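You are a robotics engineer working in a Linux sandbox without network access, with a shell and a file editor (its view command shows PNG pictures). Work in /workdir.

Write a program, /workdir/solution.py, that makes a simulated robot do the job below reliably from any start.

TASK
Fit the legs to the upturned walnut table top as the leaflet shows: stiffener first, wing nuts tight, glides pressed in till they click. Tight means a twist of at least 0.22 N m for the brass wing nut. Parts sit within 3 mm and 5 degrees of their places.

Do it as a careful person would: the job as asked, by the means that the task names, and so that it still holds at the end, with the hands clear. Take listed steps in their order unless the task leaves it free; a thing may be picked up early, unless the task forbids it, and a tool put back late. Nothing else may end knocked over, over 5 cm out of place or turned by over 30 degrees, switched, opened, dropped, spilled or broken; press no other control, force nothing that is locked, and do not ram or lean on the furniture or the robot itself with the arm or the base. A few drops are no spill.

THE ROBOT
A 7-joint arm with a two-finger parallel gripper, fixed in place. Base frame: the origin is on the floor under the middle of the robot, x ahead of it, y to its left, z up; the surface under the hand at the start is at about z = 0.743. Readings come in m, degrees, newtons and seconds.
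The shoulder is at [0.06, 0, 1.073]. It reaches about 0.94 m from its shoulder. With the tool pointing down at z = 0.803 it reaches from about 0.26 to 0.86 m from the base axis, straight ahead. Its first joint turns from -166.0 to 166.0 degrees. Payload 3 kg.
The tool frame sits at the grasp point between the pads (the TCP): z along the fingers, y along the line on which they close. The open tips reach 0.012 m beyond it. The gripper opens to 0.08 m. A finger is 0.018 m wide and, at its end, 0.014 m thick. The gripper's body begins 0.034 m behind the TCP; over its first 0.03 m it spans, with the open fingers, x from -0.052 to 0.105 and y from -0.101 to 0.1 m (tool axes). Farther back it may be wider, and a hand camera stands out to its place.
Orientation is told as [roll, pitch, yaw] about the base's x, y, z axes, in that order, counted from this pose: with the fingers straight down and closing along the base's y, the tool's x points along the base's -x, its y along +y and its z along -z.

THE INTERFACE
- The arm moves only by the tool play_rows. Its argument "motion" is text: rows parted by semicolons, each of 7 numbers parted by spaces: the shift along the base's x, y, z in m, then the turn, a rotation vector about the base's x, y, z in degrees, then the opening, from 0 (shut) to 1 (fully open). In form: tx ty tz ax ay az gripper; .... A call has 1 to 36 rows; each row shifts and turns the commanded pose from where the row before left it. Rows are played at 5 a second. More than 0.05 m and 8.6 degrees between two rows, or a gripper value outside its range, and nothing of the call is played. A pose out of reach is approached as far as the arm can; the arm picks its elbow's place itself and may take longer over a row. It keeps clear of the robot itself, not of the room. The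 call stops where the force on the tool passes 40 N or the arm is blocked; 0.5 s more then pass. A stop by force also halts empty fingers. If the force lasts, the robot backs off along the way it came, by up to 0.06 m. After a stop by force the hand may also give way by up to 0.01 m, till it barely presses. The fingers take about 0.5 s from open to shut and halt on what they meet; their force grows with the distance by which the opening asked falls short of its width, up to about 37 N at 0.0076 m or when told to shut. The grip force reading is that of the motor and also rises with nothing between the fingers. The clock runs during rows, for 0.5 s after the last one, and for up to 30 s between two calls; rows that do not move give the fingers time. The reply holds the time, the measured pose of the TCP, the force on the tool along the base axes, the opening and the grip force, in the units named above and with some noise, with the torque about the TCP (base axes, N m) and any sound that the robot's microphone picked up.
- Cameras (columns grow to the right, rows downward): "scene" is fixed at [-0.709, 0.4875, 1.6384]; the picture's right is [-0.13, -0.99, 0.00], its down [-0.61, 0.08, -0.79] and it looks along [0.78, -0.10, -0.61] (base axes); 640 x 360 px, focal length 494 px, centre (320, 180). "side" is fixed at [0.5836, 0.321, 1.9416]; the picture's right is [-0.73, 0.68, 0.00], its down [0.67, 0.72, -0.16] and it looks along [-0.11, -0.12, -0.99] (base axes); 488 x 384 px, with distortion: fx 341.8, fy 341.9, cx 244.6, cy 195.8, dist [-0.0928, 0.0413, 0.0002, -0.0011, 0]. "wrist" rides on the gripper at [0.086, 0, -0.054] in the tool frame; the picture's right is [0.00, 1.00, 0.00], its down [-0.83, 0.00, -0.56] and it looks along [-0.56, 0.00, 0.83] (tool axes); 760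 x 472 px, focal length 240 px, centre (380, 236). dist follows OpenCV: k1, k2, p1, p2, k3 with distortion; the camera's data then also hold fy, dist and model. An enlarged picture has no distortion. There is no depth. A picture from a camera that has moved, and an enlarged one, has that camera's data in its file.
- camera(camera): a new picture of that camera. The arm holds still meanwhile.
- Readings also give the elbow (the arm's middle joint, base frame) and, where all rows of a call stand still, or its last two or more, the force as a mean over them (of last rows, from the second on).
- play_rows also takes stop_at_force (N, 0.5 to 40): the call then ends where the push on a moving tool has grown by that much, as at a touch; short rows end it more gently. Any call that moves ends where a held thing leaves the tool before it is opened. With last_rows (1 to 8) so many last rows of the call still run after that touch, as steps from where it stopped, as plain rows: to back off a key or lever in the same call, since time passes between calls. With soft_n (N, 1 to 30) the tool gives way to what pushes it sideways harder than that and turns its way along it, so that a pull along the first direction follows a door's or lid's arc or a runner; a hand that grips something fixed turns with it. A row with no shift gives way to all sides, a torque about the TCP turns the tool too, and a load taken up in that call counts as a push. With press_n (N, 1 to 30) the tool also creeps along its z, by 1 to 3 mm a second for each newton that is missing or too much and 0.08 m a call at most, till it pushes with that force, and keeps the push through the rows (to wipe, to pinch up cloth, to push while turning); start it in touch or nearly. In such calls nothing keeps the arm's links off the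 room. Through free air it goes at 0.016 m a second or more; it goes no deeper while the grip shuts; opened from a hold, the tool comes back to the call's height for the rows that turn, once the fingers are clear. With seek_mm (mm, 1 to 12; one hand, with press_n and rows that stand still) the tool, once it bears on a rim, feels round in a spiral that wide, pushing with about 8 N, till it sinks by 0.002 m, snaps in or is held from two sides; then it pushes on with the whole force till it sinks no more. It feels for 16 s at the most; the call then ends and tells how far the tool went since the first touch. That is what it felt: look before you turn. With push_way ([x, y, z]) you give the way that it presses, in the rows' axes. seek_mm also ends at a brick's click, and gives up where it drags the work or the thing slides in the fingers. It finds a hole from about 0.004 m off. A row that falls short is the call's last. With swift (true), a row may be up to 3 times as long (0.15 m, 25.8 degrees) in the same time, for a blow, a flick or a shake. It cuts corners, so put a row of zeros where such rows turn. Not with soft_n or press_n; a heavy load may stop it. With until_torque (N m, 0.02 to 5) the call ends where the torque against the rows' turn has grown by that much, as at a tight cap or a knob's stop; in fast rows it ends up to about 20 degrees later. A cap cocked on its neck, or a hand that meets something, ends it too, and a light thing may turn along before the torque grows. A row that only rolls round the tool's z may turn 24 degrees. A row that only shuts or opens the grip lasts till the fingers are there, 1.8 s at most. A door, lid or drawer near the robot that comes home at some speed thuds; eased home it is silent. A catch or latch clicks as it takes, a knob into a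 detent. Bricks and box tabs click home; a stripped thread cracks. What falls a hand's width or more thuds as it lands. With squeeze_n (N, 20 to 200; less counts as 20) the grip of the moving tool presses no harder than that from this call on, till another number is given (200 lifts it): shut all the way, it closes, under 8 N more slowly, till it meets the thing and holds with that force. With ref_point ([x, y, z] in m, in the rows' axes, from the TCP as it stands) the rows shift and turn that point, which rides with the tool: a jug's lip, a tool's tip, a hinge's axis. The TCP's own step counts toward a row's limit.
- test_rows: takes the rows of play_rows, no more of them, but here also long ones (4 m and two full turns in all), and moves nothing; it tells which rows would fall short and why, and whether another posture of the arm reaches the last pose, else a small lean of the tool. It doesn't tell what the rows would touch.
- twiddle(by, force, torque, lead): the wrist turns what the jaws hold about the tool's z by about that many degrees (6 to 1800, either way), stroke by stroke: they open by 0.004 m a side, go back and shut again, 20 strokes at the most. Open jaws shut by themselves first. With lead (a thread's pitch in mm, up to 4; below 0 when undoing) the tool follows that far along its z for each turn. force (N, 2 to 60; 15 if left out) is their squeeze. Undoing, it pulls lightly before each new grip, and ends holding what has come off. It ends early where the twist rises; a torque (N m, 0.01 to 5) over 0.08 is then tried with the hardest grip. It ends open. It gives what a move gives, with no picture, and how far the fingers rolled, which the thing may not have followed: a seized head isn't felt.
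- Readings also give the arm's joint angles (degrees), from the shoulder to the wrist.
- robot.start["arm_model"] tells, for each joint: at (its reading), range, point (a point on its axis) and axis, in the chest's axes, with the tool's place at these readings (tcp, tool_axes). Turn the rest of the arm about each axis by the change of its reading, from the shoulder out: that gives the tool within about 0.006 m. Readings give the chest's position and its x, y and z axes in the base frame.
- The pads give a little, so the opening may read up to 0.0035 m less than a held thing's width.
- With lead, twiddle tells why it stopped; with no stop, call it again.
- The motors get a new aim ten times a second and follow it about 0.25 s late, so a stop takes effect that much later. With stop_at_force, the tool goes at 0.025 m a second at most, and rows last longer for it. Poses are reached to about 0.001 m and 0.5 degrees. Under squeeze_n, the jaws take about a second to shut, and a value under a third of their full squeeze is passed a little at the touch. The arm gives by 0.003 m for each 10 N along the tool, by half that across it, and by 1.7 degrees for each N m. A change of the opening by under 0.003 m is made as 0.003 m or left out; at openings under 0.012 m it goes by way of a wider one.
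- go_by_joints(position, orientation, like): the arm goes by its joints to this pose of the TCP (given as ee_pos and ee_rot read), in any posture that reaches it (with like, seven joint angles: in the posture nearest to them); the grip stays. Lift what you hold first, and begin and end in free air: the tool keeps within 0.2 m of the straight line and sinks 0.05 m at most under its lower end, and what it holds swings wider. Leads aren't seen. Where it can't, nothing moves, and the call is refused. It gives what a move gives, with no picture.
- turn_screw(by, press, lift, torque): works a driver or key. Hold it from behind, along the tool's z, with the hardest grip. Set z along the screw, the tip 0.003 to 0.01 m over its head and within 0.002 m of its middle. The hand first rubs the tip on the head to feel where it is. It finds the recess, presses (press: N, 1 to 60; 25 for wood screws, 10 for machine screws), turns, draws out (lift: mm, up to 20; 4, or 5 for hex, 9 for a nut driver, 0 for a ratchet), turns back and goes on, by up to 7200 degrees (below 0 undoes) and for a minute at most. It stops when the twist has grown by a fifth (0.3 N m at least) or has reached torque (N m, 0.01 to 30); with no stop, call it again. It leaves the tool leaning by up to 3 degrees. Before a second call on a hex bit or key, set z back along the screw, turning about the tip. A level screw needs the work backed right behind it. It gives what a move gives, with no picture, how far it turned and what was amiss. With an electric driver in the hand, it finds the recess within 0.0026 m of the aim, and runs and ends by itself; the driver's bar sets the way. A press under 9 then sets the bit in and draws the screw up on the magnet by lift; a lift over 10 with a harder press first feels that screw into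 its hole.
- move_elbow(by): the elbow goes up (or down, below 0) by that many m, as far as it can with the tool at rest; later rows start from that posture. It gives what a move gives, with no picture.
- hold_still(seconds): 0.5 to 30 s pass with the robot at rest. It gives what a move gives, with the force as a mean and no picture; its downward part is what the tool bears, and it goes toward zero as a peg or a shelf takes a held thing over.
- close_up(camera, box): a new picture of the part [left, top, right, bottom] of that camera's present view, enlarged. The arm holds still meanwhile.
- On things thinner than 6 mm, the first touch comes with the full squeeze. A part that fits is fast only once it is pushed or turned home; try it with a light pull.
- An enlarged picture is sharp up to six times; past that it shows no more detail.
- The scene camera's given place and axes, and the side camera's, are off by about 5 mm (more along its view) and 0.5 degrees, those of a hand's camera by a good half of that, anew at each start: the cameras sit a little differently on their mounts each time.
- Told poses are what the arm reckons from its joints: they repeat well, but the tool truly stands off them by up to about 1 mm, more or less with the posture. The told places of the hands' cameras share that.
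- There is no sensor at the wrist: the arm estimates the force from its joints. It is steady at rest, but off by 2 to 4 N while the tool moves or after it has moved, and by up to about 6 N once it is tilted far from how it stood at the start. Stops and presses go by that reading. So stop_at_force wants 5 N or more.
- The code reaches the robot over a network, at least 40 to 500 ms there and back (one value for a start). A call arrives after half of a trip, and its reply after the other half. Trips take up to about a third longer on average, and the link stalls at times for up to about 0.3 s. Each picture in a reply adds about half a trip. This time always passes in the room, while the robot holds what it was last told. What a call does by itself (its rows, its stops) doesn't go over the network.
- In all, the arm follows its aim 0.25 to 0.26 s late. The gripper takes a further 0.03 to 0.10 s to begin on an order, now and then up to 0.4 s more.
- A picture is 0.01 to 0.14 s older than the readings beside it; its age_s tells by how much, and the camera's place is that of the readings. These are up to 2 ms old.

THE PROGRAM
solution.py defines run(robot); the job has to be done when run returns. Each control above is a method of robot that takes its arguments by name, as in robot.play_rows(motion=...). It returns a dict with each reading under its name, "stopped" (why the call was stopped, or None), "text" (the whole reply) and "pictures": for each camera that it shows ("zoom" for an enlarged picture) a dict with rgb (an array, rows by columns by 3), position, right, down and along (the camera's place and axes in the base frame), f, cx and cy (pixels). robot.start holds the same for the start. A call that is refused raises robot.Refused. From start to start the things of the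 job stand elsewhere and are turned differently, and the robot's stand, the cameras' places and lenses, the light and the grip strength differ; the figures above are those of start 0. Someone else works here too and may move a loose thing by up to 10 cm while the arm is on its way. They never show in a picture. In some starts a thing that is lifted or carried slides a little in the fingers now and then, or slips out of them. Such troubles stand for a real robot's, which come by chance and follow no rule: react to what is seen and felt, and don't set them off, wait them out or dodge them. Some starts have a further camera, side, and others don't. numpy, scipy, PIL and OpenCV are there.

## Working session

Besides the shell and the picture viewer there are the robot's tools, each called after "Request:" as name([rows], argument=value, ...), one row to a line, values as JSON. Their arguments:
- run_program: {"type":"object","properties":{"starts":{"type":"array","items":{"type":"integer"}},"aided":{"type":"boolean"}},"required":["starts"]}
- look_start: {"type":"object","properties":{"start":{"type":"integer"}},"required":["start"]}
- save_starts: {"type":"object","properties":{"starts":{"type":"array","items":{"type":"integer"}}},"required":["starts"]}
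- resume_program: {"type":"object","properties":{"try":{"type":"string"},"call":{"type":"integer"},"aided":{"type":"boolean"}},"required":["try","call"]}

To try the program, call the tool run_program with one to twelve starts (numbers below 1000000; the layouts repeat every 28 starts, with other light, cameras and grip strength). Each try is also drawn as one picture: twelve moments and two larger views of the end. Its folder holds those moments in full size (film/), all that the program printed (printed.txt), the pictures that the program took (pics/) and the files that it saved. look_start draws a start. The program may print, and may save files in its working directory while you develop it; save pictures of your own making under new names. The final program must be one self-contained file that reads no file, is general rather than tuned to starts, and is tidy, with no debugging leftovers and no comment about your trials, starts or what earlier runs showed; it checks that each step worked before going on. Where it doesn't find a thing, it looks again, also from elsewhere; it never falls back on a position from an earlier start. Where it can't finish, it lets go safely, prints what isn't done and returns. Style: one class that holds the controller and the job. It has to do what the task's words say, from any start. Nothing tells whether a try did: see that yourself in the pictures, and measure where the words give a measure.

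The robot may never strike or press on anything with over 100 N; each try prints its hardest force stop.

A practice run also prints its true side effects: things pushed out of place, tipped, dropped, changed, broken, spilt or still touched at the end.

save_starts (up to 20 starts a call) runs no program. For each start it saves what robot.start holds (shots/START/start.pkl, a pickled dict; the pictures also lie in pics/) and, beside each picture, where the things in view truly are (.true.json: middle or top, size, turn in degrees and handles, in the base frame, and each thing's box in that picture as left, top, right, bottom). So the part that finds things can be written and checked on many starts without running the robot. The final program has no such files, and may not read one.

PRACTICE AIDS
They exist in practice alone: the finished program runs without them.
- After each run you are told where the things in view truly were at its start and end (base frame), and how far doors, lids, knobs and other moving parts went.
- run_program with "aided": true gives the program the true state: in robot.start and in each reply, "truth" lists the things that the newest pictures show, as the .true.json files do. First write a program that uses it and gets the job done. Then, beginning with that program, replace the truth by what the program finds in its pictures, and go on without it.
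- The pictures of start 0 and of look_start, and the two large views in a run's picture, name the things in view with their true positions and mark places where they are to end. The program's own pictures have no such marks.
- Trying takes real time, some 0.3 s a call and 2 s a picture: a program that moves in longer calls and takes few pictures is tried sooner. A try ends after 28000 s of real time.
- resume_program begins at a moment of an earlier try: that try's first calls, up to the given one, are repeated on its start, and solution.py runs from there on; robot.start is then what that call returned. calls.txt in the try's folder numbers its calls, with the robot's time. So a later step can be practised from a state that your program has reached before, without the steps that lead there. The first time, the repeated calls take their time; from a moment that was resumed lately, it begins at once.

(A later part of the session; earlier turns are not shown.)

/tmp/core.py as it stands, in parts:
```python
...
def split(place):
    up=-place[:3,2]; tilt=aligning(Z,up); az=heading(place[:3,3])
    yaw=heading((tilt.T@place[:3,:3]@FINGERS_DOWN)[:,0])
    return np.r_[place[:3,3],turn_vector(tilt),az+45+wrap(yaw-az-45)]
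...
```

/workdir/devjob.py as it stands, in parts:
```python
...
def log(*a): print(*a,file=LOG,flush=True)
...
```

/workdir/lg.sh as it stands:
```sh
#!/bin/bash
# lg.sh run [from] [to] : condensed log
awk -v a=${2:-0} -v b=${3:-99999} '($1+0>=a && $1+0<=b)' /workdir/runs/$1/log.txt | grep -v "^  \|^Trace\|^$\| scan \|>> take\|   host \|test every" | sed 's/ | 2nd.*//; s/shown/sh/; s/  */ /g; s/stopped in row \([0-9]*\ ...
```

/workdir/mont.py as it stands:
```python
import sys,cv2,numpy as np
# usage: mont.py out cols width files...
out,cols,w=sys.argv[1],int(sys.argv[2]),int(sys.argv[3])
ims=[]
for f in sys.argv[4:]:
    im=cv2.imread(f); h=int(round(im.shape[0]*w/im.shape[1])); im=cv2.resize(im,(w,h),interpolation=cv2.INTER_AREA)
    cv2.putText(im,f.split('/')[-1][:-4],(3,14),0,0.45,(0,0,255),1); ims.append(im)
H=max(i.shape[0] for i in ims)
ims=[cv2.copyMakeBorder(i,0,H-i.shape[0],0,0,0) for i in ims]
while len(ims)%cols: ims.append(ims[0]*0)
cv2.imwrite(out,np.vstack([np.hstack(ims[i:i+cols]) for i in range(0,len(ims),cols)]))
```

```bash
cd /workdir; R=runs/053_start6/dbg; python mont.py /tmp/m.jpg 3 620 $R/0198_host0.jpg $R/0198_host1.jpg $R/0198_host2.jpg $R/0203_check_cargo_frame_ok.jpg $R/0217_check_cargo_frame_ok.jpg $R/0150_check_cargo_frame_ok.jpg; cat src/parts.py
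```

```text
# ---------------------------------------------------------------- the parts (m, each in its own axes)

STUDS = [np.array([x, y, 0.0]) for x in (-0.145, 0.145) for y in (-0.04, 0.04)]
BENCH, STUD_HEIGHT, TOP_HEIGHT, RIDGE_HEIGHT = 0.74, 0.020, 0.031, 0.026
PLATE, LEG_HEIGHT, LEG_SPAN = 0.004, 0.120, 0.126
BAR = [(-0.0062, 0), (0.0062, 0), (0.007, 0.0008), (0.007, 0.0132), (0.0062, 0.014), (-0.0062, 0.014),
       (-0.007, 0.0132), (-0.007, 0.0008)]
WING = [(0.006, 0.0018), (0.0135, 0.0042), (0.0194, 0.013), (0.0177, 0.0198), (0.0119, 0.0202), (0.0061, 0.0099)]


def top_shape():
    """The walnut top, counted from its upper face, with the groove, the studs and the rim of its mat."""
    pieces = [slot(0.1522, 0.0076, 0, (60, 6)), slot(0.2, 0.1448, 0, (40, 30))]
    for stud in STUDS:
        shank = drum(0.0039, 0, STUD_HEIGHT - 0.001, stud[:2])
        pieces.append(shape(hole(0.003, STUD_HEIGHT, stud[:2]).edges, shank.walls, shank.solids))
    for side in (-1, 1):
        pieces += [shape(solids=[box((-0.21, side * 0.145, -TOP_HEIGHT), (0.21, side * 0.156, -0.028))]),
                   shape(solids=[box((side * 0.2, -0.156, -TOP_HEIGHT), (side * 0.211, 0.156, -0.028))])]
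    return joined(*pieces, shape(solids=[box((-0.2, -0.145, -0.028), (0.2, 0.145, -0.001), bears=True)]))


def holder_shape():
    model = joined(block((-0.052, -0.12, 0), (0.052, 0.12, 0.018), (14, 30, 2)),
                   block((0.0235, -0.115, 0.018), (0.0325, 0.115, RIDGE_HEIGHT), (2, 24, 1)),
                   *[hole(0.004, 0.018, (-0.028, y)) for y in (-0.09, -0.03, 0.03, 0.09)])
    for solid in model.solids:
        solid.bears = True
    return model


def frame_shape():
    pieces = [block((-0.0238, -0.1278, 0), (0.0238, 0.1278, PLATE), (8, 30, 1))]
    pieces[0].solids[0].bears = True
    slant = [(0.0973, PLATE), (0.1187, PLATE), (LEG_SPAN + 0.0107, 0.108), (LEG_SPAN - 0.0107, 0.108)]
    for side in (-1, 1):
        middle = np.array([0, side * LEG_SPAN, 0])
        pieces += [prism(slant, -0.0107, 0.0107, [3, 14, 3, 14, 3], turn(Z, 90 * side) @ turn(X, 90)),
                   block(middle + (-0.0107, -0.0107, 0.108), middle + (0.0107, 0.0107, LEG_HEIGHT), (8, 8, 2)),
                   hole(0.004, LEG_HEIGHT, middle[:2]), hole(0.005, PLATE, (0, side * 0.04))]
    return joined(*pieces)


SHAPES = {
    "top": top_shape(),
    "holder": holder_shape(),
    "leaflet": joined(prism([(-0.21, 0.006), (0.21, 0.006), (0.21, 0.303), (-0.21, 0.303)], -0.002, 0,
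                            [30, 20, 30, 20, 1], turn(X, 60)), shape(solids=[box((-0.21, 0, 0), (0.21, 0.15, 0.005))])),
    "stiffener": prism(BAR, -0.1497, 0.1497, [8, 0] * 4 + [12], turn(unit(X + Y + Z), 120)),
    "frame": frame_shape(),
    "washer": joined(drum(0.012, 0, 0.002), hole(0.0043, 0.002), hole(0.0043, 0, facing=-1)),
    "nut": joined(drum(0.008, 0, 0.010), hole(0.0043, 0.010), hole(0.0043, 0, facing=-1),
                  *[prism(WING, -0.0018, 0.0018, [4] * 6 + [1], turn(Z, yaw) @ turn(X, 90)) for yaw in (0, 180)]),
    "glide": joined(drum(0.013, 0.010, 0.021, bevel=0.0012), drum(0.0037, 0, 0.0112, bevel=0.001, count=16)),
}
CORNERS = {kind: np.vstack([solid.corners for solid in model.solids]) for kind, model in SHAPES.items()}
COUNTS = {"frame": 2, "stiffener": 1, "glide": 4, "nut": 4, "washer": 4}
SMALL = ("washer", "nut", "glide")

# The attitudes in which a part can lie on a flat surface, upright first, each with the turn after which it repeats.
RESTS = {
    "stiffener": [(np.eye(3), 180)],
    "frame": [(np.eye(3), 180)],
    "washer": [(np.eye(3), 1)],
    "nut": [(np.eye(3), 180), (turn(X, 180), 180), (turn(X, 121), 360),
            *((turn(Y, roll) @ turn(X, 90), 360) for roll in (-19, 0, 19))],
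    "glide": [(np.eye(3), 1), (turn(X, 180), 1), (turn(X, 90), 360), (turn(X, 48), 360)],
}

# Further attitudes, of parts that have fallen over or onto the edge of something.
ASKEW = {
    "stiffener": [(turn(Y, pitch), 180) for pitch in (-12, -9, -6, -3, 3, 6, 9, 12)],
    "frame": [(turn(X, pitch) @ turn(Y, side * roll), 180) for pitch in range(-12, 13, 4) for side in (-1, 1)
              for roll in (0, 9, 18, 72, 80, 88, 96, 104, 112)[side < 0:]],
    "washer": [(turn(X, tilt), 360) for tilt in (9, 18, 28, 40, 54, 70)],
    "nut": [(turn(toward(way), 17) @ rotation, 360) for rotation, _ in RESTS["nut"][::2] for way in (0, 90, 180, 270)],
    "glide": [(turn(X, tilt), 360) for tilt in (15, 32, 68, 108, 126, 144, 162)],
}
CENTRES = {"stiffener": 0.007 * Z, "frame": PLATE * Z, "washer": 0.001 * Z, "nut": 0.009 * Z, "glide": 0.014 * Z}


def seats_in_order():
    """The seats as the leaflet orders them, each with its pose on the top or on the frame that fills its host."""
    def seat(kind, position, host=None):
        return Record(kind=kind, place=pose(position), host=host, part=None, done=False)

    frames = [seat("frame", (x, 0, 0)) for x in (-0.145, 0.145)]
    return [seat("stiffener", (0, 0, -0.014)), *frames,
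            *(seat("washer", stud + PLATE * Z) for stud in STUDS),
            *(seat("nut", stud + (PLATE + 0.002) * Z) for stud in STUDS),
            *(seat("glide", (0, y, LEG_HEIGHT - 0.010), frame) for frame in frames for y in (LEG_SPAN, -LEG_SPAN))]


def resting(kind, rotation, centre, height):
    """The pose of a part that lies on a surface of this height, its centre over this point."""
    return pose((*(centre - rotation @ CENTRES[kind])[:2], height - (CORNERS[kind] @ rotation[2]).min()), rotation)


def middle_of(thing):
    return apply(thing.place, CORNERS[thing.kind]).mean(axis=0)


def tilt_of(place):
    return angle_between(place[:3, 2], Z)


def finger_solids(width):
    """Both fingers in the tool's axes, a little enlarged but for their gripping faces."""
    pad = corners_of((-0.0098, 0.0, -0.0085), (0.0098, 0.0155, 0.013))
    shank = np.vstack([corners_of((-0.0105, 0.006, -0.006), (0.0105, 0.017, -0.005)),
                       corners_of((-0.012, 0.012, -0.046), (0.012, 0.036, -0.030))])
    return [(piece + (0, width / 2, 0)) * (1, side, 1) for piece in (pad, shank) for side in (-1, 1)]


def hand_solids(width):
    """All of the hand that the wrist camera sees."""
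    return [*map(solid_of, finger_solids(width)), box((-0.022, -0.102, -0.05), (0.022, 0.102, -0.034))]
```

View /tmp/m.jpg

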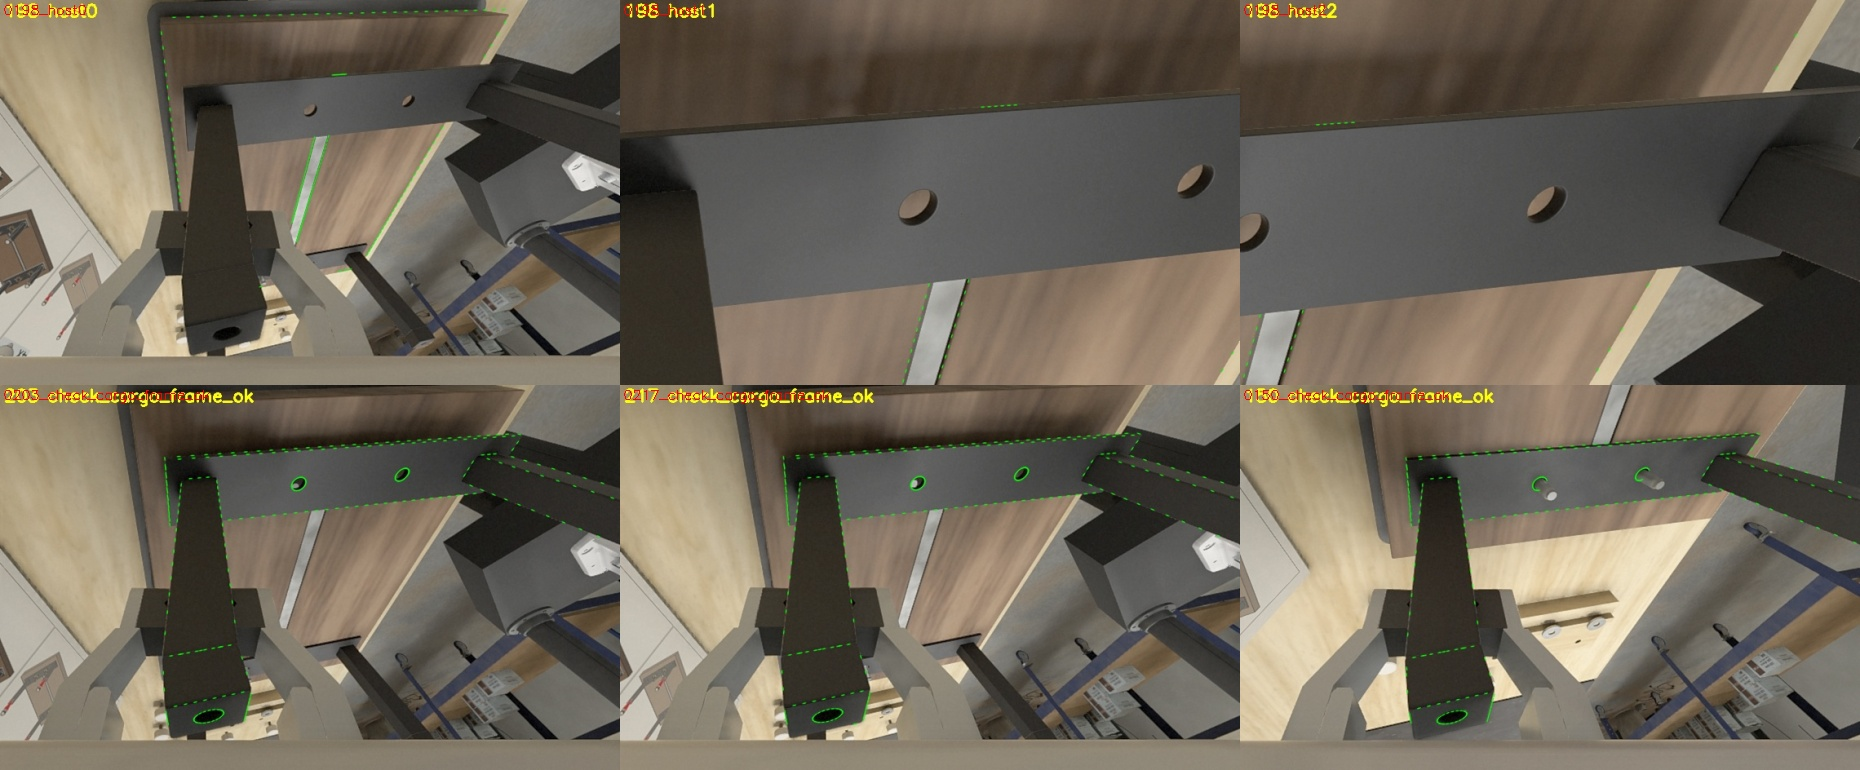

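```bash
cd /workdir; python - <<'E'
import glob,re
for f in sorted(glob.glob('runs/0[3-5]*/log.txt')):
    L=open(f).read().split('\n'); out=[]; cur=None
    for l in L:
        if '>> insert frame' in l: cur=[0,[]]; out.append(cur)
        elif '>>' in l: cur=None
        elif cur is not None and 'lower off' in l: cur[0]+=1
    if out: print(f.split('/')[1],[c[0] for c in out],end='; ')
E
echo; W=140 ./lg.sh 053_start10 100 330 | grep -v "misfit" | head -75
```

```text
034_start0 [0, 1]; 034_start1 [1, 0]; 035_start0 [0, 0]; 035_start5 [0, 0]; 050_start1 [1, 0]; 050_start2 [0, 0]; 051_start4 [3, 0]; 051_start5 [0, 0]; 051_start6 [0, 0]; 051_start7 [0, 0]; 053_start10 [2]; 053_start11 [0, 0]; 053_start12 [0, 0]; 053_start13 [0, 0]; 053_start6 [3, 5, 0]; 053_start7 [0, 0]; 053_start8 [0, 0]; 053_start9 [0, 0]; 
104 unwind [ 74.4 -9.9 -39.1 147.5 -41.5 36.9 101.3] [ 57.5 2.1 -3.6 115.7 0.1 62.2 -0.2]
107 check_top top OK [-0.1 -0.6 -0. ] yaw -0 tilt 0.0 sup 0.99 sh 1.00 ovl 0.86
107 >> survey t=413
107 MOVE stiffener [283.4 -39. -31. ] yaw 91 tilt 0.0 seat lean 0 cost 2.7 w 0.014 [0. 0. 0.01]
113 rf stiffener OK [283.7 -39.2 -31.1] yaw 91 tilt 0.0 sup 0.97 sh 0.93 ovl 0.59
120 shut pos [505.2 146.3 757.9] F [0.03 1.03 1.4 ] Tz 0.12 w 0.0139 
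121 >> insert stiffener t=441
125 cc stiffener NO slip [ 5.66 -0.23 4.93 0.37 17.81 0.15] sup 0.58 sh 0.70 ovl 0.62
125 SETBACK in line_up the held part can't be made out
125 >> recover t=452
125 >> set_down t=452
129 cc stiffener OK slip [ 4.02 0.08 1.18 0.04 12.51 -0.05] sup 0.85 sh 0.70 ovl 0.85
132 STOP pos [407.7 448.9 809.3] F [-1.5 -1.5 -1.2] Tz 0.06 w 0.0139 row 4 force
132 lower off [ 0.71 0.36 18.34 0.18 -0.19 -0.07] F [-1.5 -1.5 -1.2]
138 rf stiffener OK [ -4.6 107.9 16.2] yaw 179 tilt 6.1 sup 0.71 sh 1.00 ovl 0.69
142 rf frame NO [308.2 109. -31. ] yaw -176 tilt 0.0 sup 0.08 sh 0.62 ovl 0.00
142 forget frame [266.7 113. -5. ] yaw -173 tilt 96.4
148 check_top top OK [-0.1 -0. -0. ] yaw -0 tilt 0.0 sup 0.98 sh 0.93 ovl 0.85
148 >> survey t=692
159 MOVE stiffener [ -4.6 107.9 16.2] yaw 179 tilt 6.1 seat lean 10 cost 2.5 w 0.014 [0. 0. 0.01]
165 rf stiffener OK [ -3. 104.5 22.8] yaw -179 tilt 9.2 sup 0.72 sh 1.00 ovl 0.67
172 shut pos [404.8 450.2 813.3] F [-1.11 -0.24 1.44] Tz 0.07 w 0.0137 
173 >> insert stiffener t=908
177 cc stiffener OK slip [ -4.22 -0.1 -5.59 0.07 -12.47 0.03] sup 0.76 sh 0.30 ovl 0.85
177 SETBACK in line_up there is no room to let go of the part as it is held
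177 >> recover t=915
177 >> set_down t=915
181 cc stiffener OK slip [ 0. 0.05 0. -0. 0. 0.02] sup 0.86 sh 0.20 ovl 0.95
184 STOP pos [258.5 300.1 795. ] F [-1.7 -0.7 -0.6] Tz 0.18 w 0.0137 row 5 force
184 lower off [ 0.63 -0.41 7.69 0.05 0. 0.02] F [-1.7 -0.7 -0.6]
190 rf stiffener OK [ 2.6 -104.7 0. ] yaw 180 tilt 0.0 sup 0.74 sh 1.00 ovl 0.76
196 check_top top OK [-0. -0.4 -0. ] yaw -0 tilt 0.0 sup 0.98 sh 1.00 ovl 0.79
196 >> survey t=947
196 MOVE stiffener [ 2.6 -104.7 0. ] yaw 180 tilt 0.0 seat lean 0 cost 1.9 w 0.014 [0. 0. 0.01]
202 rf stiffener OK [ 2.8 -104.8 0. ] yaw 180 tilt 0.1 sup 0.79 sh 1.00 ovl 0.77
209 shut pos [260.1 298.4 789.4] F [ 0.19 -1.93 2.03] Tz 0.06 w 0.0139 
210 >> insert stiffener t=975
212 forget stiffener [ 2.7 -76.2 43.5] yaw 180 tilt 0.1
212 LOST pos [280.4 318.8 832.9] F [-1.3 -1.4 -0.2] Tz 0.03 w 0.0 stopped in row 4: the held thing left the tool; the commanded pose is now 
212 SETBACK in line_up the part has slipped out of the fingers
212 >> recover t=978
216 rf glide OK [-266.8 -178.7 -31. ] yaw 45 tilt 0.1 sup 0.90 sh 1.00 ovl 0.37
220 check_top top OK [-0.3 -0.4 -0. ] yaw 0 tilt 0.0 sup 0.98 sh 1.00 ovl 0.79
220 >> survey t=996
220 MOVE stiffener [-22. -91.1 0.1] yaw -0 tilt 0.1 seat lean 0 cost 1.8 w 0.014 [0. 0. 0.01]
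226 rf stiffener OK [ 3.9 -91.6 0.1] yaw -0 tilt 0.0 sup 0.88 sh 1.00 ovl 0.71
229 rf stiffener OK [ 3.4 -91.2 0. ] yaw -0 tilt 0.0 sup 0.88 sh 1.00 ovl 0.72
236 shut pos [270.7 307.1 789.7] F [0.28 0.07 1.34] Tz 0.26 w 0.0139 
237 >> insert stiffener t=1026
241 cc stiffener OK slip [-0. 0.03 -0. 0. -0. -0.32] sup 0.89 sh 0.28 ovl 0.88
246 STOP pos [333.3 373.7 787.8] F [ 1. 0.7 -3.3] Tz 0.24 w 0.0139 row 5 force
246 lower off [ 0.3 -0.33 3.88 -0.14 -0.17 0.04] F [ 1. 0.7 -3.3]
248 cc stiffener OK slip [-2.26 -0.15 -6.86 -0.01 -6.59 0.38] sup 0.75 sh 0.15 ovl 0.94
249 SETBACK in line_up there is no room to let go of the part as it is held
249 >> recover t=1048
249 >> set_down t=1048
253 cc stiffener OK slip [ 0. -0.12 -0. 0. -0. 0.06] sup 0.81 sh 0.16 ovl 0.95
262 rf stiffener OK [ 3.7 105.4 0.3] yaw 0 tilt 0.0 sup 0.86 sh 1.00 ovl 0.72
268 check_top top OK [-0.4 -0.4 -0. ] yaw -0 tilt 0.0 sup 0.96 sh 1.00 ovl 0.83
268 >> survey t=1085
268 MOVE stiffener [ 3.7 105.4 0.3] yaw 0 tilt 0.0 seat lean 0 cost 2.3 w 0.014 [-0.02 0. 0.01]
274 rf stiffener OK [ 4.1 105.4 0.2] yaw 0 tilt 0.0 sup 0.90 sh 1.00 ovl 0.71
281 shut pos [395.7 459.9 789. ] F [-0.91 1.07 0.62] Tz 0.12 w 0.0139 
282 forget stiffener [ 4.5 105.5 20.5] yaw 0 tilt 0.0
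282 LOST pos [396.2 459.9 809.3] F [-1.7 -0.9 0.4] Tz 0.11 w 0.0 stopped in row 5: the held thing left the tool; the commanded pose is now t
282 SETBACK in take the part has slipped out of the fingers
282 >> recover t=1108
289 check_top top OK [-0.4 -0.4 -0. ] yaw -0 tilt 0.0 sup 0.98 sh 1.00 ovl 0.83
289 >> survey t=1122
289 MOVE stiffener [ 3.9 104.8 0.2] yaw 0 tilt 0.0 seat lean 0 cost 2.3 w 0.014 [-0.02 0. 0.01]
295 rf stiffener OK [ 4.3 105.1 0.1] yaw 0 tilt 0.0 sup 0.88 sh 1.00 ovl 0.72
303 shut pos [395.9 459.2 789.2] F [-1.24 -2.76 0.97] Tz 0.17 w 0.0139 
304 >> insert stiffener t=1151
308 cc stiffener OK slip [-1.07 0.05 1.03 -0.07 -3.16 -0.02] sup 0.89 sh 0.25 ovl 0.86
308 TOP shifted [-2.18 2.53 0. 0. 0. 0. ]
```

```bash
cd /workdir; W=140 ./lg.sh 053_start10 50 103 | grep -v "misfit" | head -30; echo ...; W=140 ./lg.sh 053_start10 308 480 | grep -v "misfit\|check_top\|survey" | head -64
```

```text
52 unwind [ 41.3 -12.2 -32.7 135.1 -8.1 55.5 -31.4] [ 59.6 2.2 -5.6 115.5 -0.1 62.6 -0.1]
52 MOVE stiffener [331.7 -19.5 -31. ] yaw 89 tilt 0.1 seat lean 0 cost 5.0 w 0.014 [-0.06 0. 0.01]
58 rf stiffener OK [331.2 -18.7 -31. ] yaw 89 tilt 0.0 sup 0.89 sh 0.88 ovl 0.72
65 shut pos [509.9 86.2 758.1] F [ 1.75 -0.54 2.59] Tz 0.13 w 0.0139 
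66 >> insert stiffener t=123
68 forget stiffener [163. 3.3 107.9] yaw 132 tilt 0.4
68 LOST pos [446.7 202.1 897. ] F [-1.1 -0.7 1.6] Tz 0.01 w 0.0 stopped in row 11: the held thing left the tool; the commanded pose is now t
68 SETBACK in line_up the part has slipped out of the fingers
68 >> recover t=125
72 rf frame NO [233.7 174.1 -30.9] yaw 1 tilt 0.1 sup 0.55 sh 0.55 ovl 0.16
72 forget frame [276.1 123.5 -31. ] yaw 2 tilt 0.1
78 check_top top OK [-0.1 -0.3 -0. ] yaw -0 tilt 0.0 sup 0.98 sh 0.99 ovl 0.86
78 >> survey t=289
78 MOVE frame [254.2 122. -8.5] yaw 3 tilt 71.8 STAGE lean 20 cost 7.5 w 0.022 [ 0. -0.12 0.1 ]
82 rf stiffener OK [257. -36.1 0.7] yaw 98 tilt 12.9 sup 0.58 sh 1.00 ovl 0.76
85 rf frame OK [255. 122.2 -8.1] yaw 3 tilt 71.7 sup 0.80 sh 0.73 ovl 0.93
92 shut pos [448.5 249.2 791.6] F [-0.25 -0.38 3.97] Tz 0.22 w 0.0217 
93 >> set_down t=322
95 forget frame [253.9 121.8 141.4] yaw 3 tilt 71.8
95 LOST pos [447.5 249.2 940.9] F [ 0.1 -2.1 2.3] Tz 0.11 w 0.0 stopped in row 5: the held thing left the tool; the commanded pose is now th
95 SETBACK in set_down the part has slipped out of the fingers
95 >> recover t=325
99 rf stiffener NO [282.6 -39.2 -31.1] yaw 92 tilt 0.1 sup 0.51 sh 1.00 ovl 0.36
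99 forget stiffener [257. -36.1 0.7] yaw 98 tilt 12.9
...
308 cc stiffener OK slip [-1.07 0.05 1.03 -0.07 -3.16 -0.02] sup 0.89 sh 0.25 ovl 0.86
308 TOP shifted [-2.18 2.53 0. 0. 0. 0. ]
311 STOP pos [316.9 391.6 796.5] F [ 2.75 -6.35 23.6 ] Tz -0.05 w 0.0137 stopped in row 4: the force on the tool passed its limit at 40 N (t
311 SETBACK in insert stopped in row 4: the force on the tool passed its limit at 40 N (the readings are from after the stop); the commanded
311 >> recover t=1167
311 >> set_down t=1167
315 cc stiffener OK slip [-2.53 0.34 1.7 -0.46 -6.93 -0.14] sup 0.75 sh 0.16 ovl 0.84
318 STOP pos [392. 466. 805.4] F [-1.3 0.6 -0.2] Tz 0.06 w 0.0139 row 4 force
318 lower off [ 0.95 0.94 16.21 0.03 -0.21 0.16] F [-1.3 0.6 -0.2]
324 rf stiffener OK [ -5.7 107.7 18.5] yaw -1 tilt 4.4 sup 0.85 sh 1.00 ovl 0.69
330 MOVE stiffener [ -5.7 107.7 18.5] yaw -1 tilt 4.4 seat lean 0 cost 3.0 w 0.014 [0. 0. 0.01]
336 rf stiffener OK [ -5.2 107.7 18.4] yaw -1 tilt 4.4 sup 0.84 sh 1.00 ovl 0.69
343 shut pos [402.9 456.1 807.6] F [ 1.09 -0.68 3.52] Tz 0.28 w 0.0139 
344 >> insert stiffener t=1233
348 cc stiffener OK slip [-0.48 0.06 -0.98 -0.06 -1.44 -0.49] sup 0.88 sh 0.51 ovl 0.75
348 TOP shifted [ 1.02 -1.08 0. 0. 0. 0. ]
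353 STOP pos [332.5 375.3 792.2] F [ 0.1 -2. -3.8] Tz 0.11 w 0.0139 row 2 force
353 lower off [ 0.61 -0.02 7.65 0.29 -0.24 -0.11] F [ 0.1 -2. -3.8]
355 cc stiffener OK slip [-2.08 -0.22 -1.63 0.24 -6.72 0.19] sup 0.81 sh 0.38 ovl 0.73
360 cc stiffener OK slip [-0. -0.02 -0. 0. -0. -0.02] sup 0.94 sh 0.40 ovl 0.89
365 STOP pos [334.6 372.3 791.5] F [-0.4 -0.2 -2.9] Tz 0.06 w 0.0139 row 3 force
365 lower off [-0.11 -0.25 7.13 -0.37 -0.11 0.04] F [-0.4 -0.2 -2.9]
367 cc stiffener OK slip [-1.69 -0.07 -0.61 0.13 -6.13 0.07] sup 0.89 sh 0.38 ovl 0.78
368 SETBACK in line_up there is no room to let go of the part as it is held
368 >> recover t=1296
371 unwind [ 20.4 20.8 29.4 141.4 -35.4 25. -54. ] [ 33.6 2.2 20.9 115.7 -1.1 62.3 0.8]
371 >> set_down t=1310
375 cc stiffener OK slip [-0.63 0.23 -2.67 -0. -2.55 -0.16] sup 0.92 sh 0.38 ovl 0.91
384 rf stiffener OK [ 3.2 -104.9 0.5] yaw 180 tilt 0.1 sup 0.85 sh 1.00 ovl 0.75
390 MOVE stiffener [ 3.2 -104.9 0.5] yaw 180 tilt 0.1 seat lean 10 cost 3.3 w 0.014 [0. 0. 0.01]
396 rf stiffener OK [ 3.4 -104.7 0.3] yaw 180 tilt 0.1 sup 0.88 sh 1.00 ovl 0.76
404 shut pos [259.9 298.8 790.8] F [0.73 0.18 0.33] Tz 0.09 w 0.0139 
405 >> insert stiffener t=1376
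409 cc stiffener OK slip [-0.96 0.1 0.02 -0.26 -2.74 0.02] sup 0.91 sh 0.70 ovl 0.66
413 STOP pos [332.5 375.2 796. ] F [-7.36 -7.96 32.22] Tz -0.1 w 0.0137 stopped in row 4: the force on the tool passed its limit at 40 N (th
413 SETBACK in insert stopped in row 4: the force on the tool passed its limit at 40 N (the readings are from after the stop); the commanded
413 >> recover t=1395
413 >> set_down t=1395
417 cc stiffener OK slip [-2.35 0.35 -0.28 -0.56 -6.74 -0.09] sup 0.81 sh 0.45 ovl 0.90
426 rf stiffener OK [ 1.1 -104.1 0. ] yaw -180 tilt 0.0 sup 0.86 sh 1.00 ovl 0.76
432 MOVE stiffener [ 1.1 -104.1 0. ] yaw -180 tilt 0.0 seat lean 0 cost 4.1 w 0.014 [0.04 0. 0.01]
438 rf stiffener OK [ 1.3 -104.3 0. ] yaw 180 tilt 0.0 sup 0.88 sh 1.00 ovl 0.76
445 shut pos [229.9 330. 789.8] F [ 0.16 -1.87 1.92] Tz 0.03 w 0.0139 
446 >> insert stiffener t=1458
450 cc stiffener OK slip [-2.33 0.08 4.04 -0.06 -6.15 0.07] sup 0.86 sh 0.42 ovl 0.88
454 cc stiffener OK slip [-3.52 0.02 6.82 -0.1 -7.69 -0.08] sup 0.82 sh 0.38 ovl 0.90
458 cc stiffener OK slip [ -6.71 -0. 1.44 -0.02 -11.49 -0.14] sup 0.77 sh 0.35 ovl 0.81
458 SETBACK in line_up there is no room to let go of the part as it is held
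458 >> recover t=1481
458 >> set_down t=1481
462 cc stiffener OK slip [-5.34 0.05 10.36 0.02 -9.32 0.28] sup 0.91 sh 0.28 ovl 0.96
471 rf stiffener OK [ 3.2 -104.5 0. ] yaw -180 tilt 0.0 sup 0.86 sh 1.00 ovl 0.76
477 MOVE stiffener [ 3.2 -104.5 0. ] yaw -180 tilt 0.0 seat lean 0 cost 4.1 w 0.014 [0.04 0. 0.01]
```

```bash
cd /workdir; R=runs/053_start10/dbg; ls $R | grep "^03[0-6]\|^04[01]" | tr '\n' ' '; python mont.py /tmp/m.jpg 3 620 $R/0308_host0.jpg $R/0308_host1.jpg $R/0348_host0.jpg $R/0348_host1.jpg $R/0355_check*.jpg $R/0289_check_top*.jpg; W=140 ./lg.sh 053_start10 478 900 | grep -v "misfit\|check_top\|survey" | head -50
```

```text
0308_check_cargo_stiffener_ok.jpg 0308_host0.jpg 0308_host1.jpg 0315_check_cargo_stiffener_ok.jpg 0324_refind_stiffener_ok.jpg 0330_check_top_top_ok.jpg 0336_refind_stiffener_ok.jpg 0348_check_cargo_stiffener_ok.jpg 0348_host0.jpg 0348_host1.jpg 0355_check_cargo_stiffener_ok.jpg 0360_check_cargo_stiffener_ok.jpg 0360_host0.jpg 0360_host1.jpg 0367_check_cargo_stiffener_ok.jpg 0409_check_cargo_stiffener_ok.jpg 0409_host0.jpg 0409_host1.jpg 0417_check_cargo_stiffener_ok.jpg 481 rf glide OK [-265.8 -178.7 -30.9] yaw 45 tilt 0.4 sup 0.97 sh 0.65 ovl 0.43
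484 rf stiffener OK [ 3.5 -104.4 0. ] yaw -180 tilt 0.0 sup 0.89 sh 1.00 ovl 0.76
487 rf stiffener OK [ 3.5 -104.4 -0. ] yaw -180 tilt 0.0 sup 0.89 sh 1.00 ovl 0.77
497 shut pos [274.5 285.8 789.4] F [-0.17 -1. 0.37] Tz 0.16 w 0.0139 
498 >> insert stiffener t=1557
502 cc stiffener OK slip [ 0. 0.01 -0. 0. 0. 0.1 ] sup 0.89 sh 0.45 ovl 0.94
505 STOP pos [346. 362. 794.] F [ 0.2 -2. -2.8] Tz 0.0 w 0.0139 row 4 force
505 lower off [ 0.25 0.09 9.9 -0.05 0.07 -0.23] F [ 0.2 -2. -2.8]
507 cc stiffener OK slip [-1.96 -0.31 -0.86 0.5 -6.16 0.05] sup 0.88 sh 0.39 ovl 0.85
512 cc stiffener OK slip [ 0. 0.01 -0. -0. -0. 0.05] sup 0.79 sh 0.40 ovl 0.90
514 STOP pos [347.6 360.2 793.8] F [-0.8 -1.4 -2.6] Tz 0.22 w 0.0139 row 4 force
514 lower off [-0.12 0.09 8.87 -0.07 0.03 -0.02] F [-0.8 -1.4 -2.6]
516 cc stiffener OK slip [-1.23 0.1 -4.63 -0.15 -4.2 0.12] sup 0.72 sh 0.38 ovl 0.77
521 cc stiffener OK slip [-0. 0.32 -0. 0. 0. -0.67] sup 0.87 sh 0.38 ovl 0.84
522 STOP pos [352.6 357.8 800.8] F [-5.51 -4.19 20.68] Tz 0.12 w 0.0139 
522 SETBACK in insert the arm has fallen short
522 >> recover t=1609
524 STOP pos [ 388. 452.6 1064.9] F [-0.19 -0.84 -3.58] Tz 0.12 w 0.0139 
526 unwind [ 96. 24.7 -38.5 142.4 14.3 21.1 -88.9] [ 62.8 2. -8.7 116. 0.2 61.9 -0.2]
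526 >> set_down t=1623
530 cc stiffener OK slip [-0.96 -0.12 -2.57 -0.17 -4.88 0.32] sup 0.83 sh 0.38 ovl 0.81
539 rf stiffener OK [ 10.1 105.1 0.2] yaw 180 tilt 0.0 sup 0.88 sh 1.00 ovl 0.71
545 MOVE stiffener [ 10.1 105.1 0.2] yaw 180 tilt 0.0 seat lean 20 cost 3.2 w 0.014 [0. 0. 0.01]
551 rf stiffener OK [ 9.8 105.1 0.1] yaw 180 tilt 0.0 sup 0.88 sh 1.00 ovl 0.72
558 shut pos [411.3 444.1 791.4] F [-2.76 -1.3 1.68] Tz 0.28 w 0.0139 
559 >> insert stiffener t=1696
563 cc stiffener OK slip [-0.68 0.05 0.21 -0.15 -1.97 0.2 ] sup 0.94 sh 0.25 ovl 0.95
568 cc stiffener OK slip [-1.09 0.06 -0.5 -0.03 -3.07 -0.2 ] sup 0.90 sh 0.23 ovl 0.95
573 cc stiffener OK slip [-0. -0.05 -0. 0. 0. 0.01] sup 0.98 sh 0.17 ovl 0.95
576 STOP pos [332.5 374.7 790.9] F [-0.9 -1.1 -4. ] Tz 0.17 w 0.0139 row 6 force
576 lower off [-0.41 -0.18 4.41 -0.03 -0.2 -0.03] F [-0.9 -1.1 -4. ]
578 cc stiffener OK slip [-0. 0. -0. -0. -0. 0.07] sup 1.06 sh 0.17 ovl 0.95
583 cc stiffener OK slip [-0. -0.01 0. 0. -0. 0.01] sup 0.96 sh 0.17 ovl 0.96
586 STOP pos [333.8 374.3 791. ] F [-1.1 -0.6 -1.5] Tz 0.21 w 0.0139 row 7 force
586 lower off [-0.01 -0.49 4.5 -0. -0.23 -0.21] F [-1.1 -0.6 -1.5]
588 cc stiffener OK slip [ 0. 0.02 0. 0. -0. -0.02] sup 1.05 sh 0.17 ovl 0.95
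593 cc stiffener OK slip [ 0. -0.01 0. 0. -0. -0. ] sup 0.98 sh 0.17 ovl 0.96
596 STOP pos [332.6 376.3 791.3] F [-2.6 -3.3 -2.2] Tz 0.26 w 0.0139 row 8 force
596 lower off [ 0.16 0.51 4.82 -0.12 0.31 0.28] F [-2.6 -3.3 -2.2]
598 cc stiffener OK slip [-0. 0.01 0. 0. -0. 0.06] sup 1.05 sh 0.17 ovl 0.96
603 cc stiffener OK slip [-0. -0.02 0. 0. 0. 0.02] sup 0.98 sh 0.17 ovl 0.97
608 cc stiffener OK slip [ 0. 0.02 -0. -0. -0. -0.07] sup 1.03 sh 0.17 ovl 0.96
614 rf stiffener OK [ 5.6 0.2 -7. ] yaw 180 tilt 2.7 sup 0.89 sh 1.00 ovl 0.72
614 SETBACK in insert the part isn't in its seat
614 >> recover t=1776
620 MOVE stiffener [ 5.6 0.2 -7. ] yaw 180 tilt 2.7 seat lean 10 cost 2.1 w 0.014 [0. 0. 0.01]
626 rf stiffener OK [ 5.6 0. -6.9] yaw 180 tilt 2.7 sup 0.90 sh 1.00 ovl 0.72
633 shut pos [334.6 372.7 784.5] F [ 2.12 -1.46 1.1 ] Tz 0.17 w 0.0139 
634 >> insert stiffener t=1796
638 cc stiffener OK slip [ 0. 0.03 -0. 0. 0. -0.13] sup 0.94 sh 0.40 ovl 0.88
```

View /tmp/m.jpg

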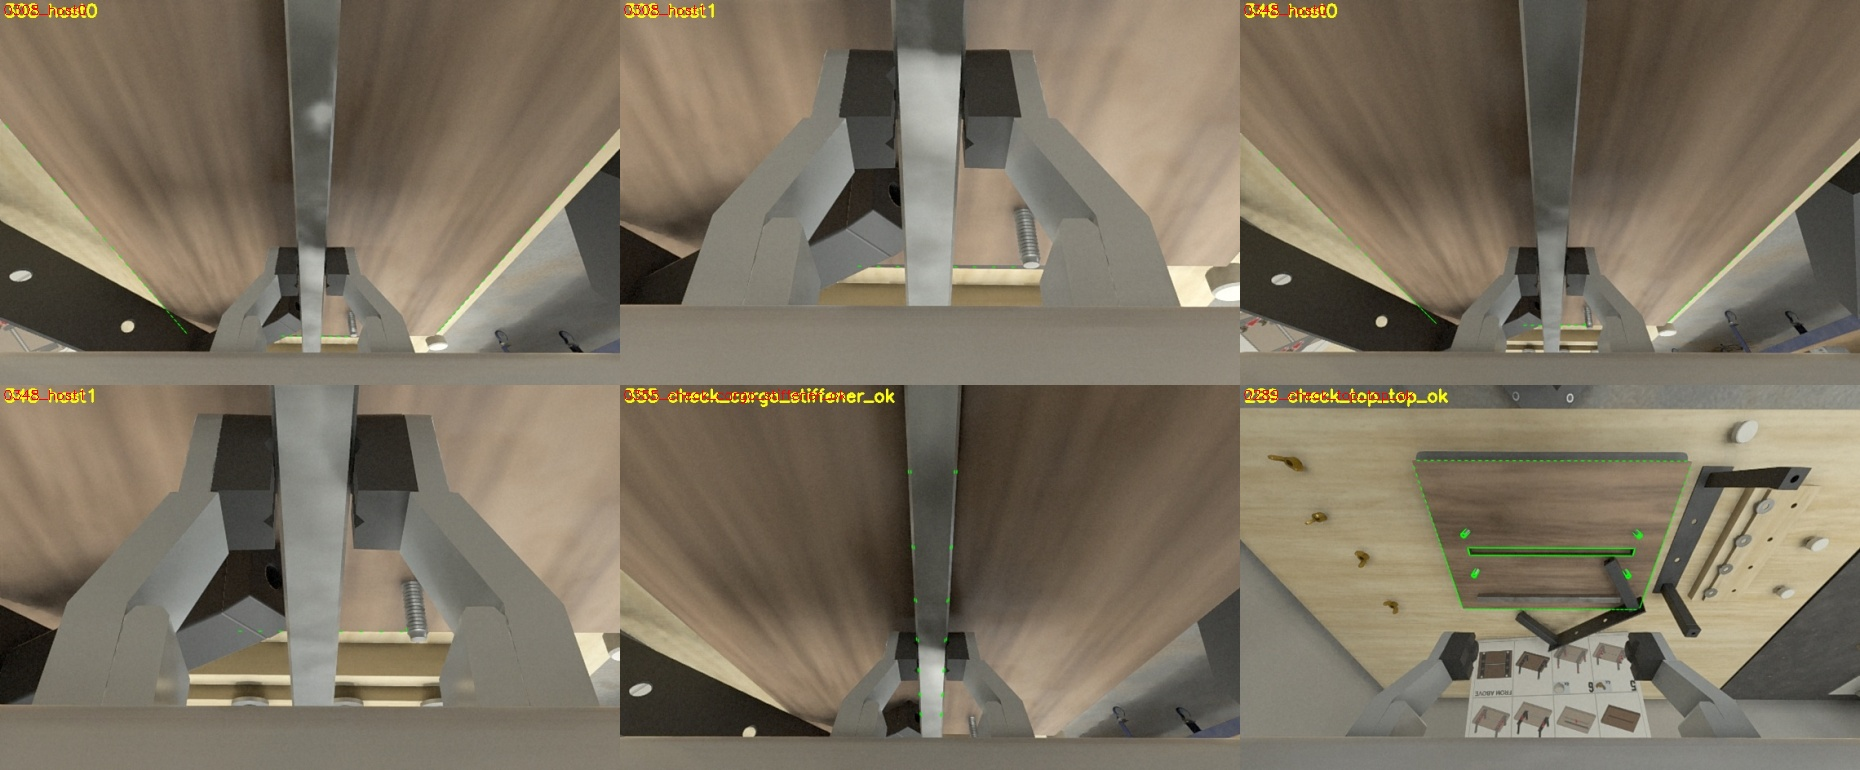

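```bash
cd /workdir; python - <<'E'
import glob,re,numpy as np,collections
tot=collections.Counter()
for f in sorted(glob.glob('runs/0[2-5]*/log.txt')):
    L=open(f).read().split('\n')
    if not any('calib' in l for l in L): continue
    out=''; kind=None
    for l in L:
        m=re.search(r'>> take (\w+)',l)
        if m: kind=m.group(1)
        if ' shut ' in l and kind: out+=' '+{'stiffener':'S','frame':'F','washer':'w','nut':'n','glide':'g'}[kind]; tot[kind]+=1
        if 'LOST' in l: out+='!'; tot[kind+'!']+=1
        if 'INJECT' in l: out+='i'
        m=re.search(r'check_cargo (\w+) (OK|NO) slip \[(.*?)\]',l)
        if m:
            v=np.array(m.group(3).split(),float)
            if np.abs(v[3:5]).max()>(2.5 if kind in('frame','stiffener') else 7): out+='~'
    if len(out)>6: print(f.split('/')[1],out)
print(tot)
E
```

```text
025_start2  S F F F F~~~! F~
025_start3  S g F F w w
026_start3  S g F F w w w w w n n n n n
026_start6  S S S S S S
034_start0  S F F w w w w n n n! n! n!
034_start1  S F F w w w w n n n n
035_start0  S~~ S F F w w w w n n! n n n g g g g g
035_start5  S S F~ F~ w w w! w w n n! n n! n! n
050_start1  S F~ F w w w w n ni n n! n n g g g g g gi g g g g
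050_start2  S F F w w w w w n n n ni n! n g g gi g g
051_start4  S F F w w w w n n ni n n g g g gi g
051_start5  S S F~ F~ w w w w n n! n ni n n n g gi g g g g g g g g
051_start6  S F F w w w w n n n ni n n n
051_start7  S S S S S F F w w w w ni n n n
053_start10  S! F! S~~ S~ S! S~ S! S~~ S~~~ S~~ S~~~~ S~~~ S~ S F
053_start11  S F F w w w w n n ni n~~ n~~~ n~~~~ n~ n n~ n~~ n~~~ n~~~ n~~~ n! n n g g gi
053_start12  S F F w w w w n n ni n n gi g g g g g g
053_start13  S F F w w w w ni n n n n g gi g g
053_start6  S F F F~~~~!
053_start7  S F F w w w w ni n n n gi g g g g g
053_start8  S F~ F~ w w w w n ni n n n g g gi g g
053_start9  S F F w w w w n ni n n n n g g g gi
Counter({'nut': 101, 'washer': 73, 'glide': 66, 'stiffener': 46, 'frame': 46, 'nut!': 11, 'frame!': 3, 'stiffener!': 3, 'washer!': 1})
```

```bash
cd /workdir; python - <<'E'
import glob,re,numpy as np,collections
rows=[]
for f in sorted(glob.glob('runs/0[2-5]*/log.txt')):
    L=open(f).read().split('\n'); cur=None
    for l in L:
        m=re.search(r'^(\d+) MOVE (\w+) \[(.*?)\] yaw (\S+) tilt (\S+) (\w+) lean (\d+) cost (\S+) w (\S+) \[(.*?)\]',l)
        if m: cur=dict(run=f.split('/')[1],n=int(m.group(1)),kind=m.group(2),z=float(m.group(3).split()[2]),tilt=float(m.group(5)),goal=m.group(6),lean=int(m.group(7)),w=float(m.group(9)),pt=m.group(10),shut=None,lost=None,slid=0)
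        if cur and ' shut ' in l and cur['shut'] is None: cur['shut']=int(l.split()[0]); cur['ww']=float(re.search(r' w (\S+)',l).group(1)); rows.append(cur)
        if cur and cur['shut'] and 'LOST' in l and cur['lost'] is None: cur['lost']=int(l.split()[0])-cur['shut']
        m=re.search(r'check_cargo (\w+) (OK|NO) slip \[(.*?)\]',l)
        if m and cur:
            v=np.array(m.group(3).split(),float); cur['slid']=max(cur['slid'],np.abs(v[3:5]).max())
for r in rows:
    if r['lost'] is not None: print(r['run'],r['n'],r['kind'],'z',r['z'],'tilt',r['tilt'],r['goal'],'lean',r['lean'],'w',r['w'],r['ww'],'after',r['lost'],'slid',r['slid'])
c=collections.defaultdict(lambda:[0,0,0])
for r in rows:
    k=(r['kind'],round(r['ww'],3) if r['kind']=='nut' else '', 'up' if r['tilt']<12 else 'tilted')
    c[k][0]+=1; c[k][1]+=r['lost'] is not None; c[k][2]+=r['slid']>5
for k in sorted(c,key=str): print(k,c[k])
E
```

```text
023_start2 284 washer z -4.6 tilt 0.2 seat lean 10 w 0.024 0.0222 after 3 slid 0
025_start2 185 frame z 0.6 tilt 0.2 STAGE lean 10 w 0.022 0.0215 after 24 slid 10.92
034_start0 682 nut z 5.2 tilt 0.4 seat lean 10 w 0.039 0.0374 after 1 slid 0
034_start0 708 nut z 7.7 tilt 0.3 seat lean 10 w 0.039 0.0372 after 1 slid 0
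034_start0 738 nut z 7.7 tilt 0.4 seat lean 10 w 0.039 0.0372 after 3 slid 0
035_start0 348 nut z -31.0 tilt 0.5 seat lean 0 w 0.016 0.0149 after 3 slid 0
035_start5 242 washer z -4.6 tilt 0.2 seat lean 10 w 0.024 0.023 after 3 slid 0
035_start5 368 nut z -31.2 tilt 0.7 seat lean 0 w 0.016 0.015 after 3 slid 0
035_start5 443 nut z -31.5 tilt 0.6 seat lean 20 w 0.039 0.0376 after 1 slid 0
035_start5 464 nut z -31.3 tilt 0.4 seat lean 20 w 0.039 0.0375 after 3 slid 0
050_start1 367 nut z -30.8 tilt 0.3 seat lean 0 w 0.016 0.0149 after 3 slid 0
050_start2 457 nut z -30.8 tilt 0.5 seat lean 0 w 0.016 0.015 after 1 slid 0
051_start5 347 nut z -31.1 tilt 0.7 seat lean 0 w 0.016 0.015 after 3 slid 0
053_start10 52 stiffener z -31.0 tilt 0.1 seat lean 0 w 0.014 0.0139 after 3 slid 0
053_start10 78 frame z -8.5 tilt 71.8 STAGE lean 20 w 0.022 0.0217 after 3 slid 0
053_start10 196 stiffener z 0.0 tilt 0.0 seat lean 0 w 0.014 0.0139 after 3 slid 0
053_start10 268 stiffener z 0.3 tilt 0.0 seat lean 0 w 0.014 0.0139 after 1 slid 0
053_start11 1146 nut z 21.2 tilt 178.6 STAGE lean 49 w 0.016 0.0372 after 3 slid 0
053_start6 249 frame z 11.8 tilt 5.2 seat lean 18 w 0.022 0.0218 after 23 slid 9.16
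('frame', '', 'tilted') [1, 1, 0]
('frame', '', 'up') [45, 2, np.int64(8)]
('glide', '', 'tilted') [22, 0, np.int64(0)]
('glide', '', 'up') [50, 0, np.int64(0)]
('nut', 0.014, 'tilted') [1, 0, np.int64(0)]
('nut', 0.014, 'up') [3, 0, np.int64(0)]
('nut', 0.015, 'tilted') [2, 0, np.int64(1)]
('nut', 0.015, 'up') [72, 5, np.int64(0)]
('nut', 0.037, 'tilted') [3, 1, np.int64(0)]
('nut', 0.037, 'up') [23, 4, np.int64(10)]
('nut', 0.038, 'up') [1, 1, 0]
('stiffener', '', 'up') [46, 3, np.int64(9)]
('washer', '', 'up') [79, 2, np.int64(1)]
```

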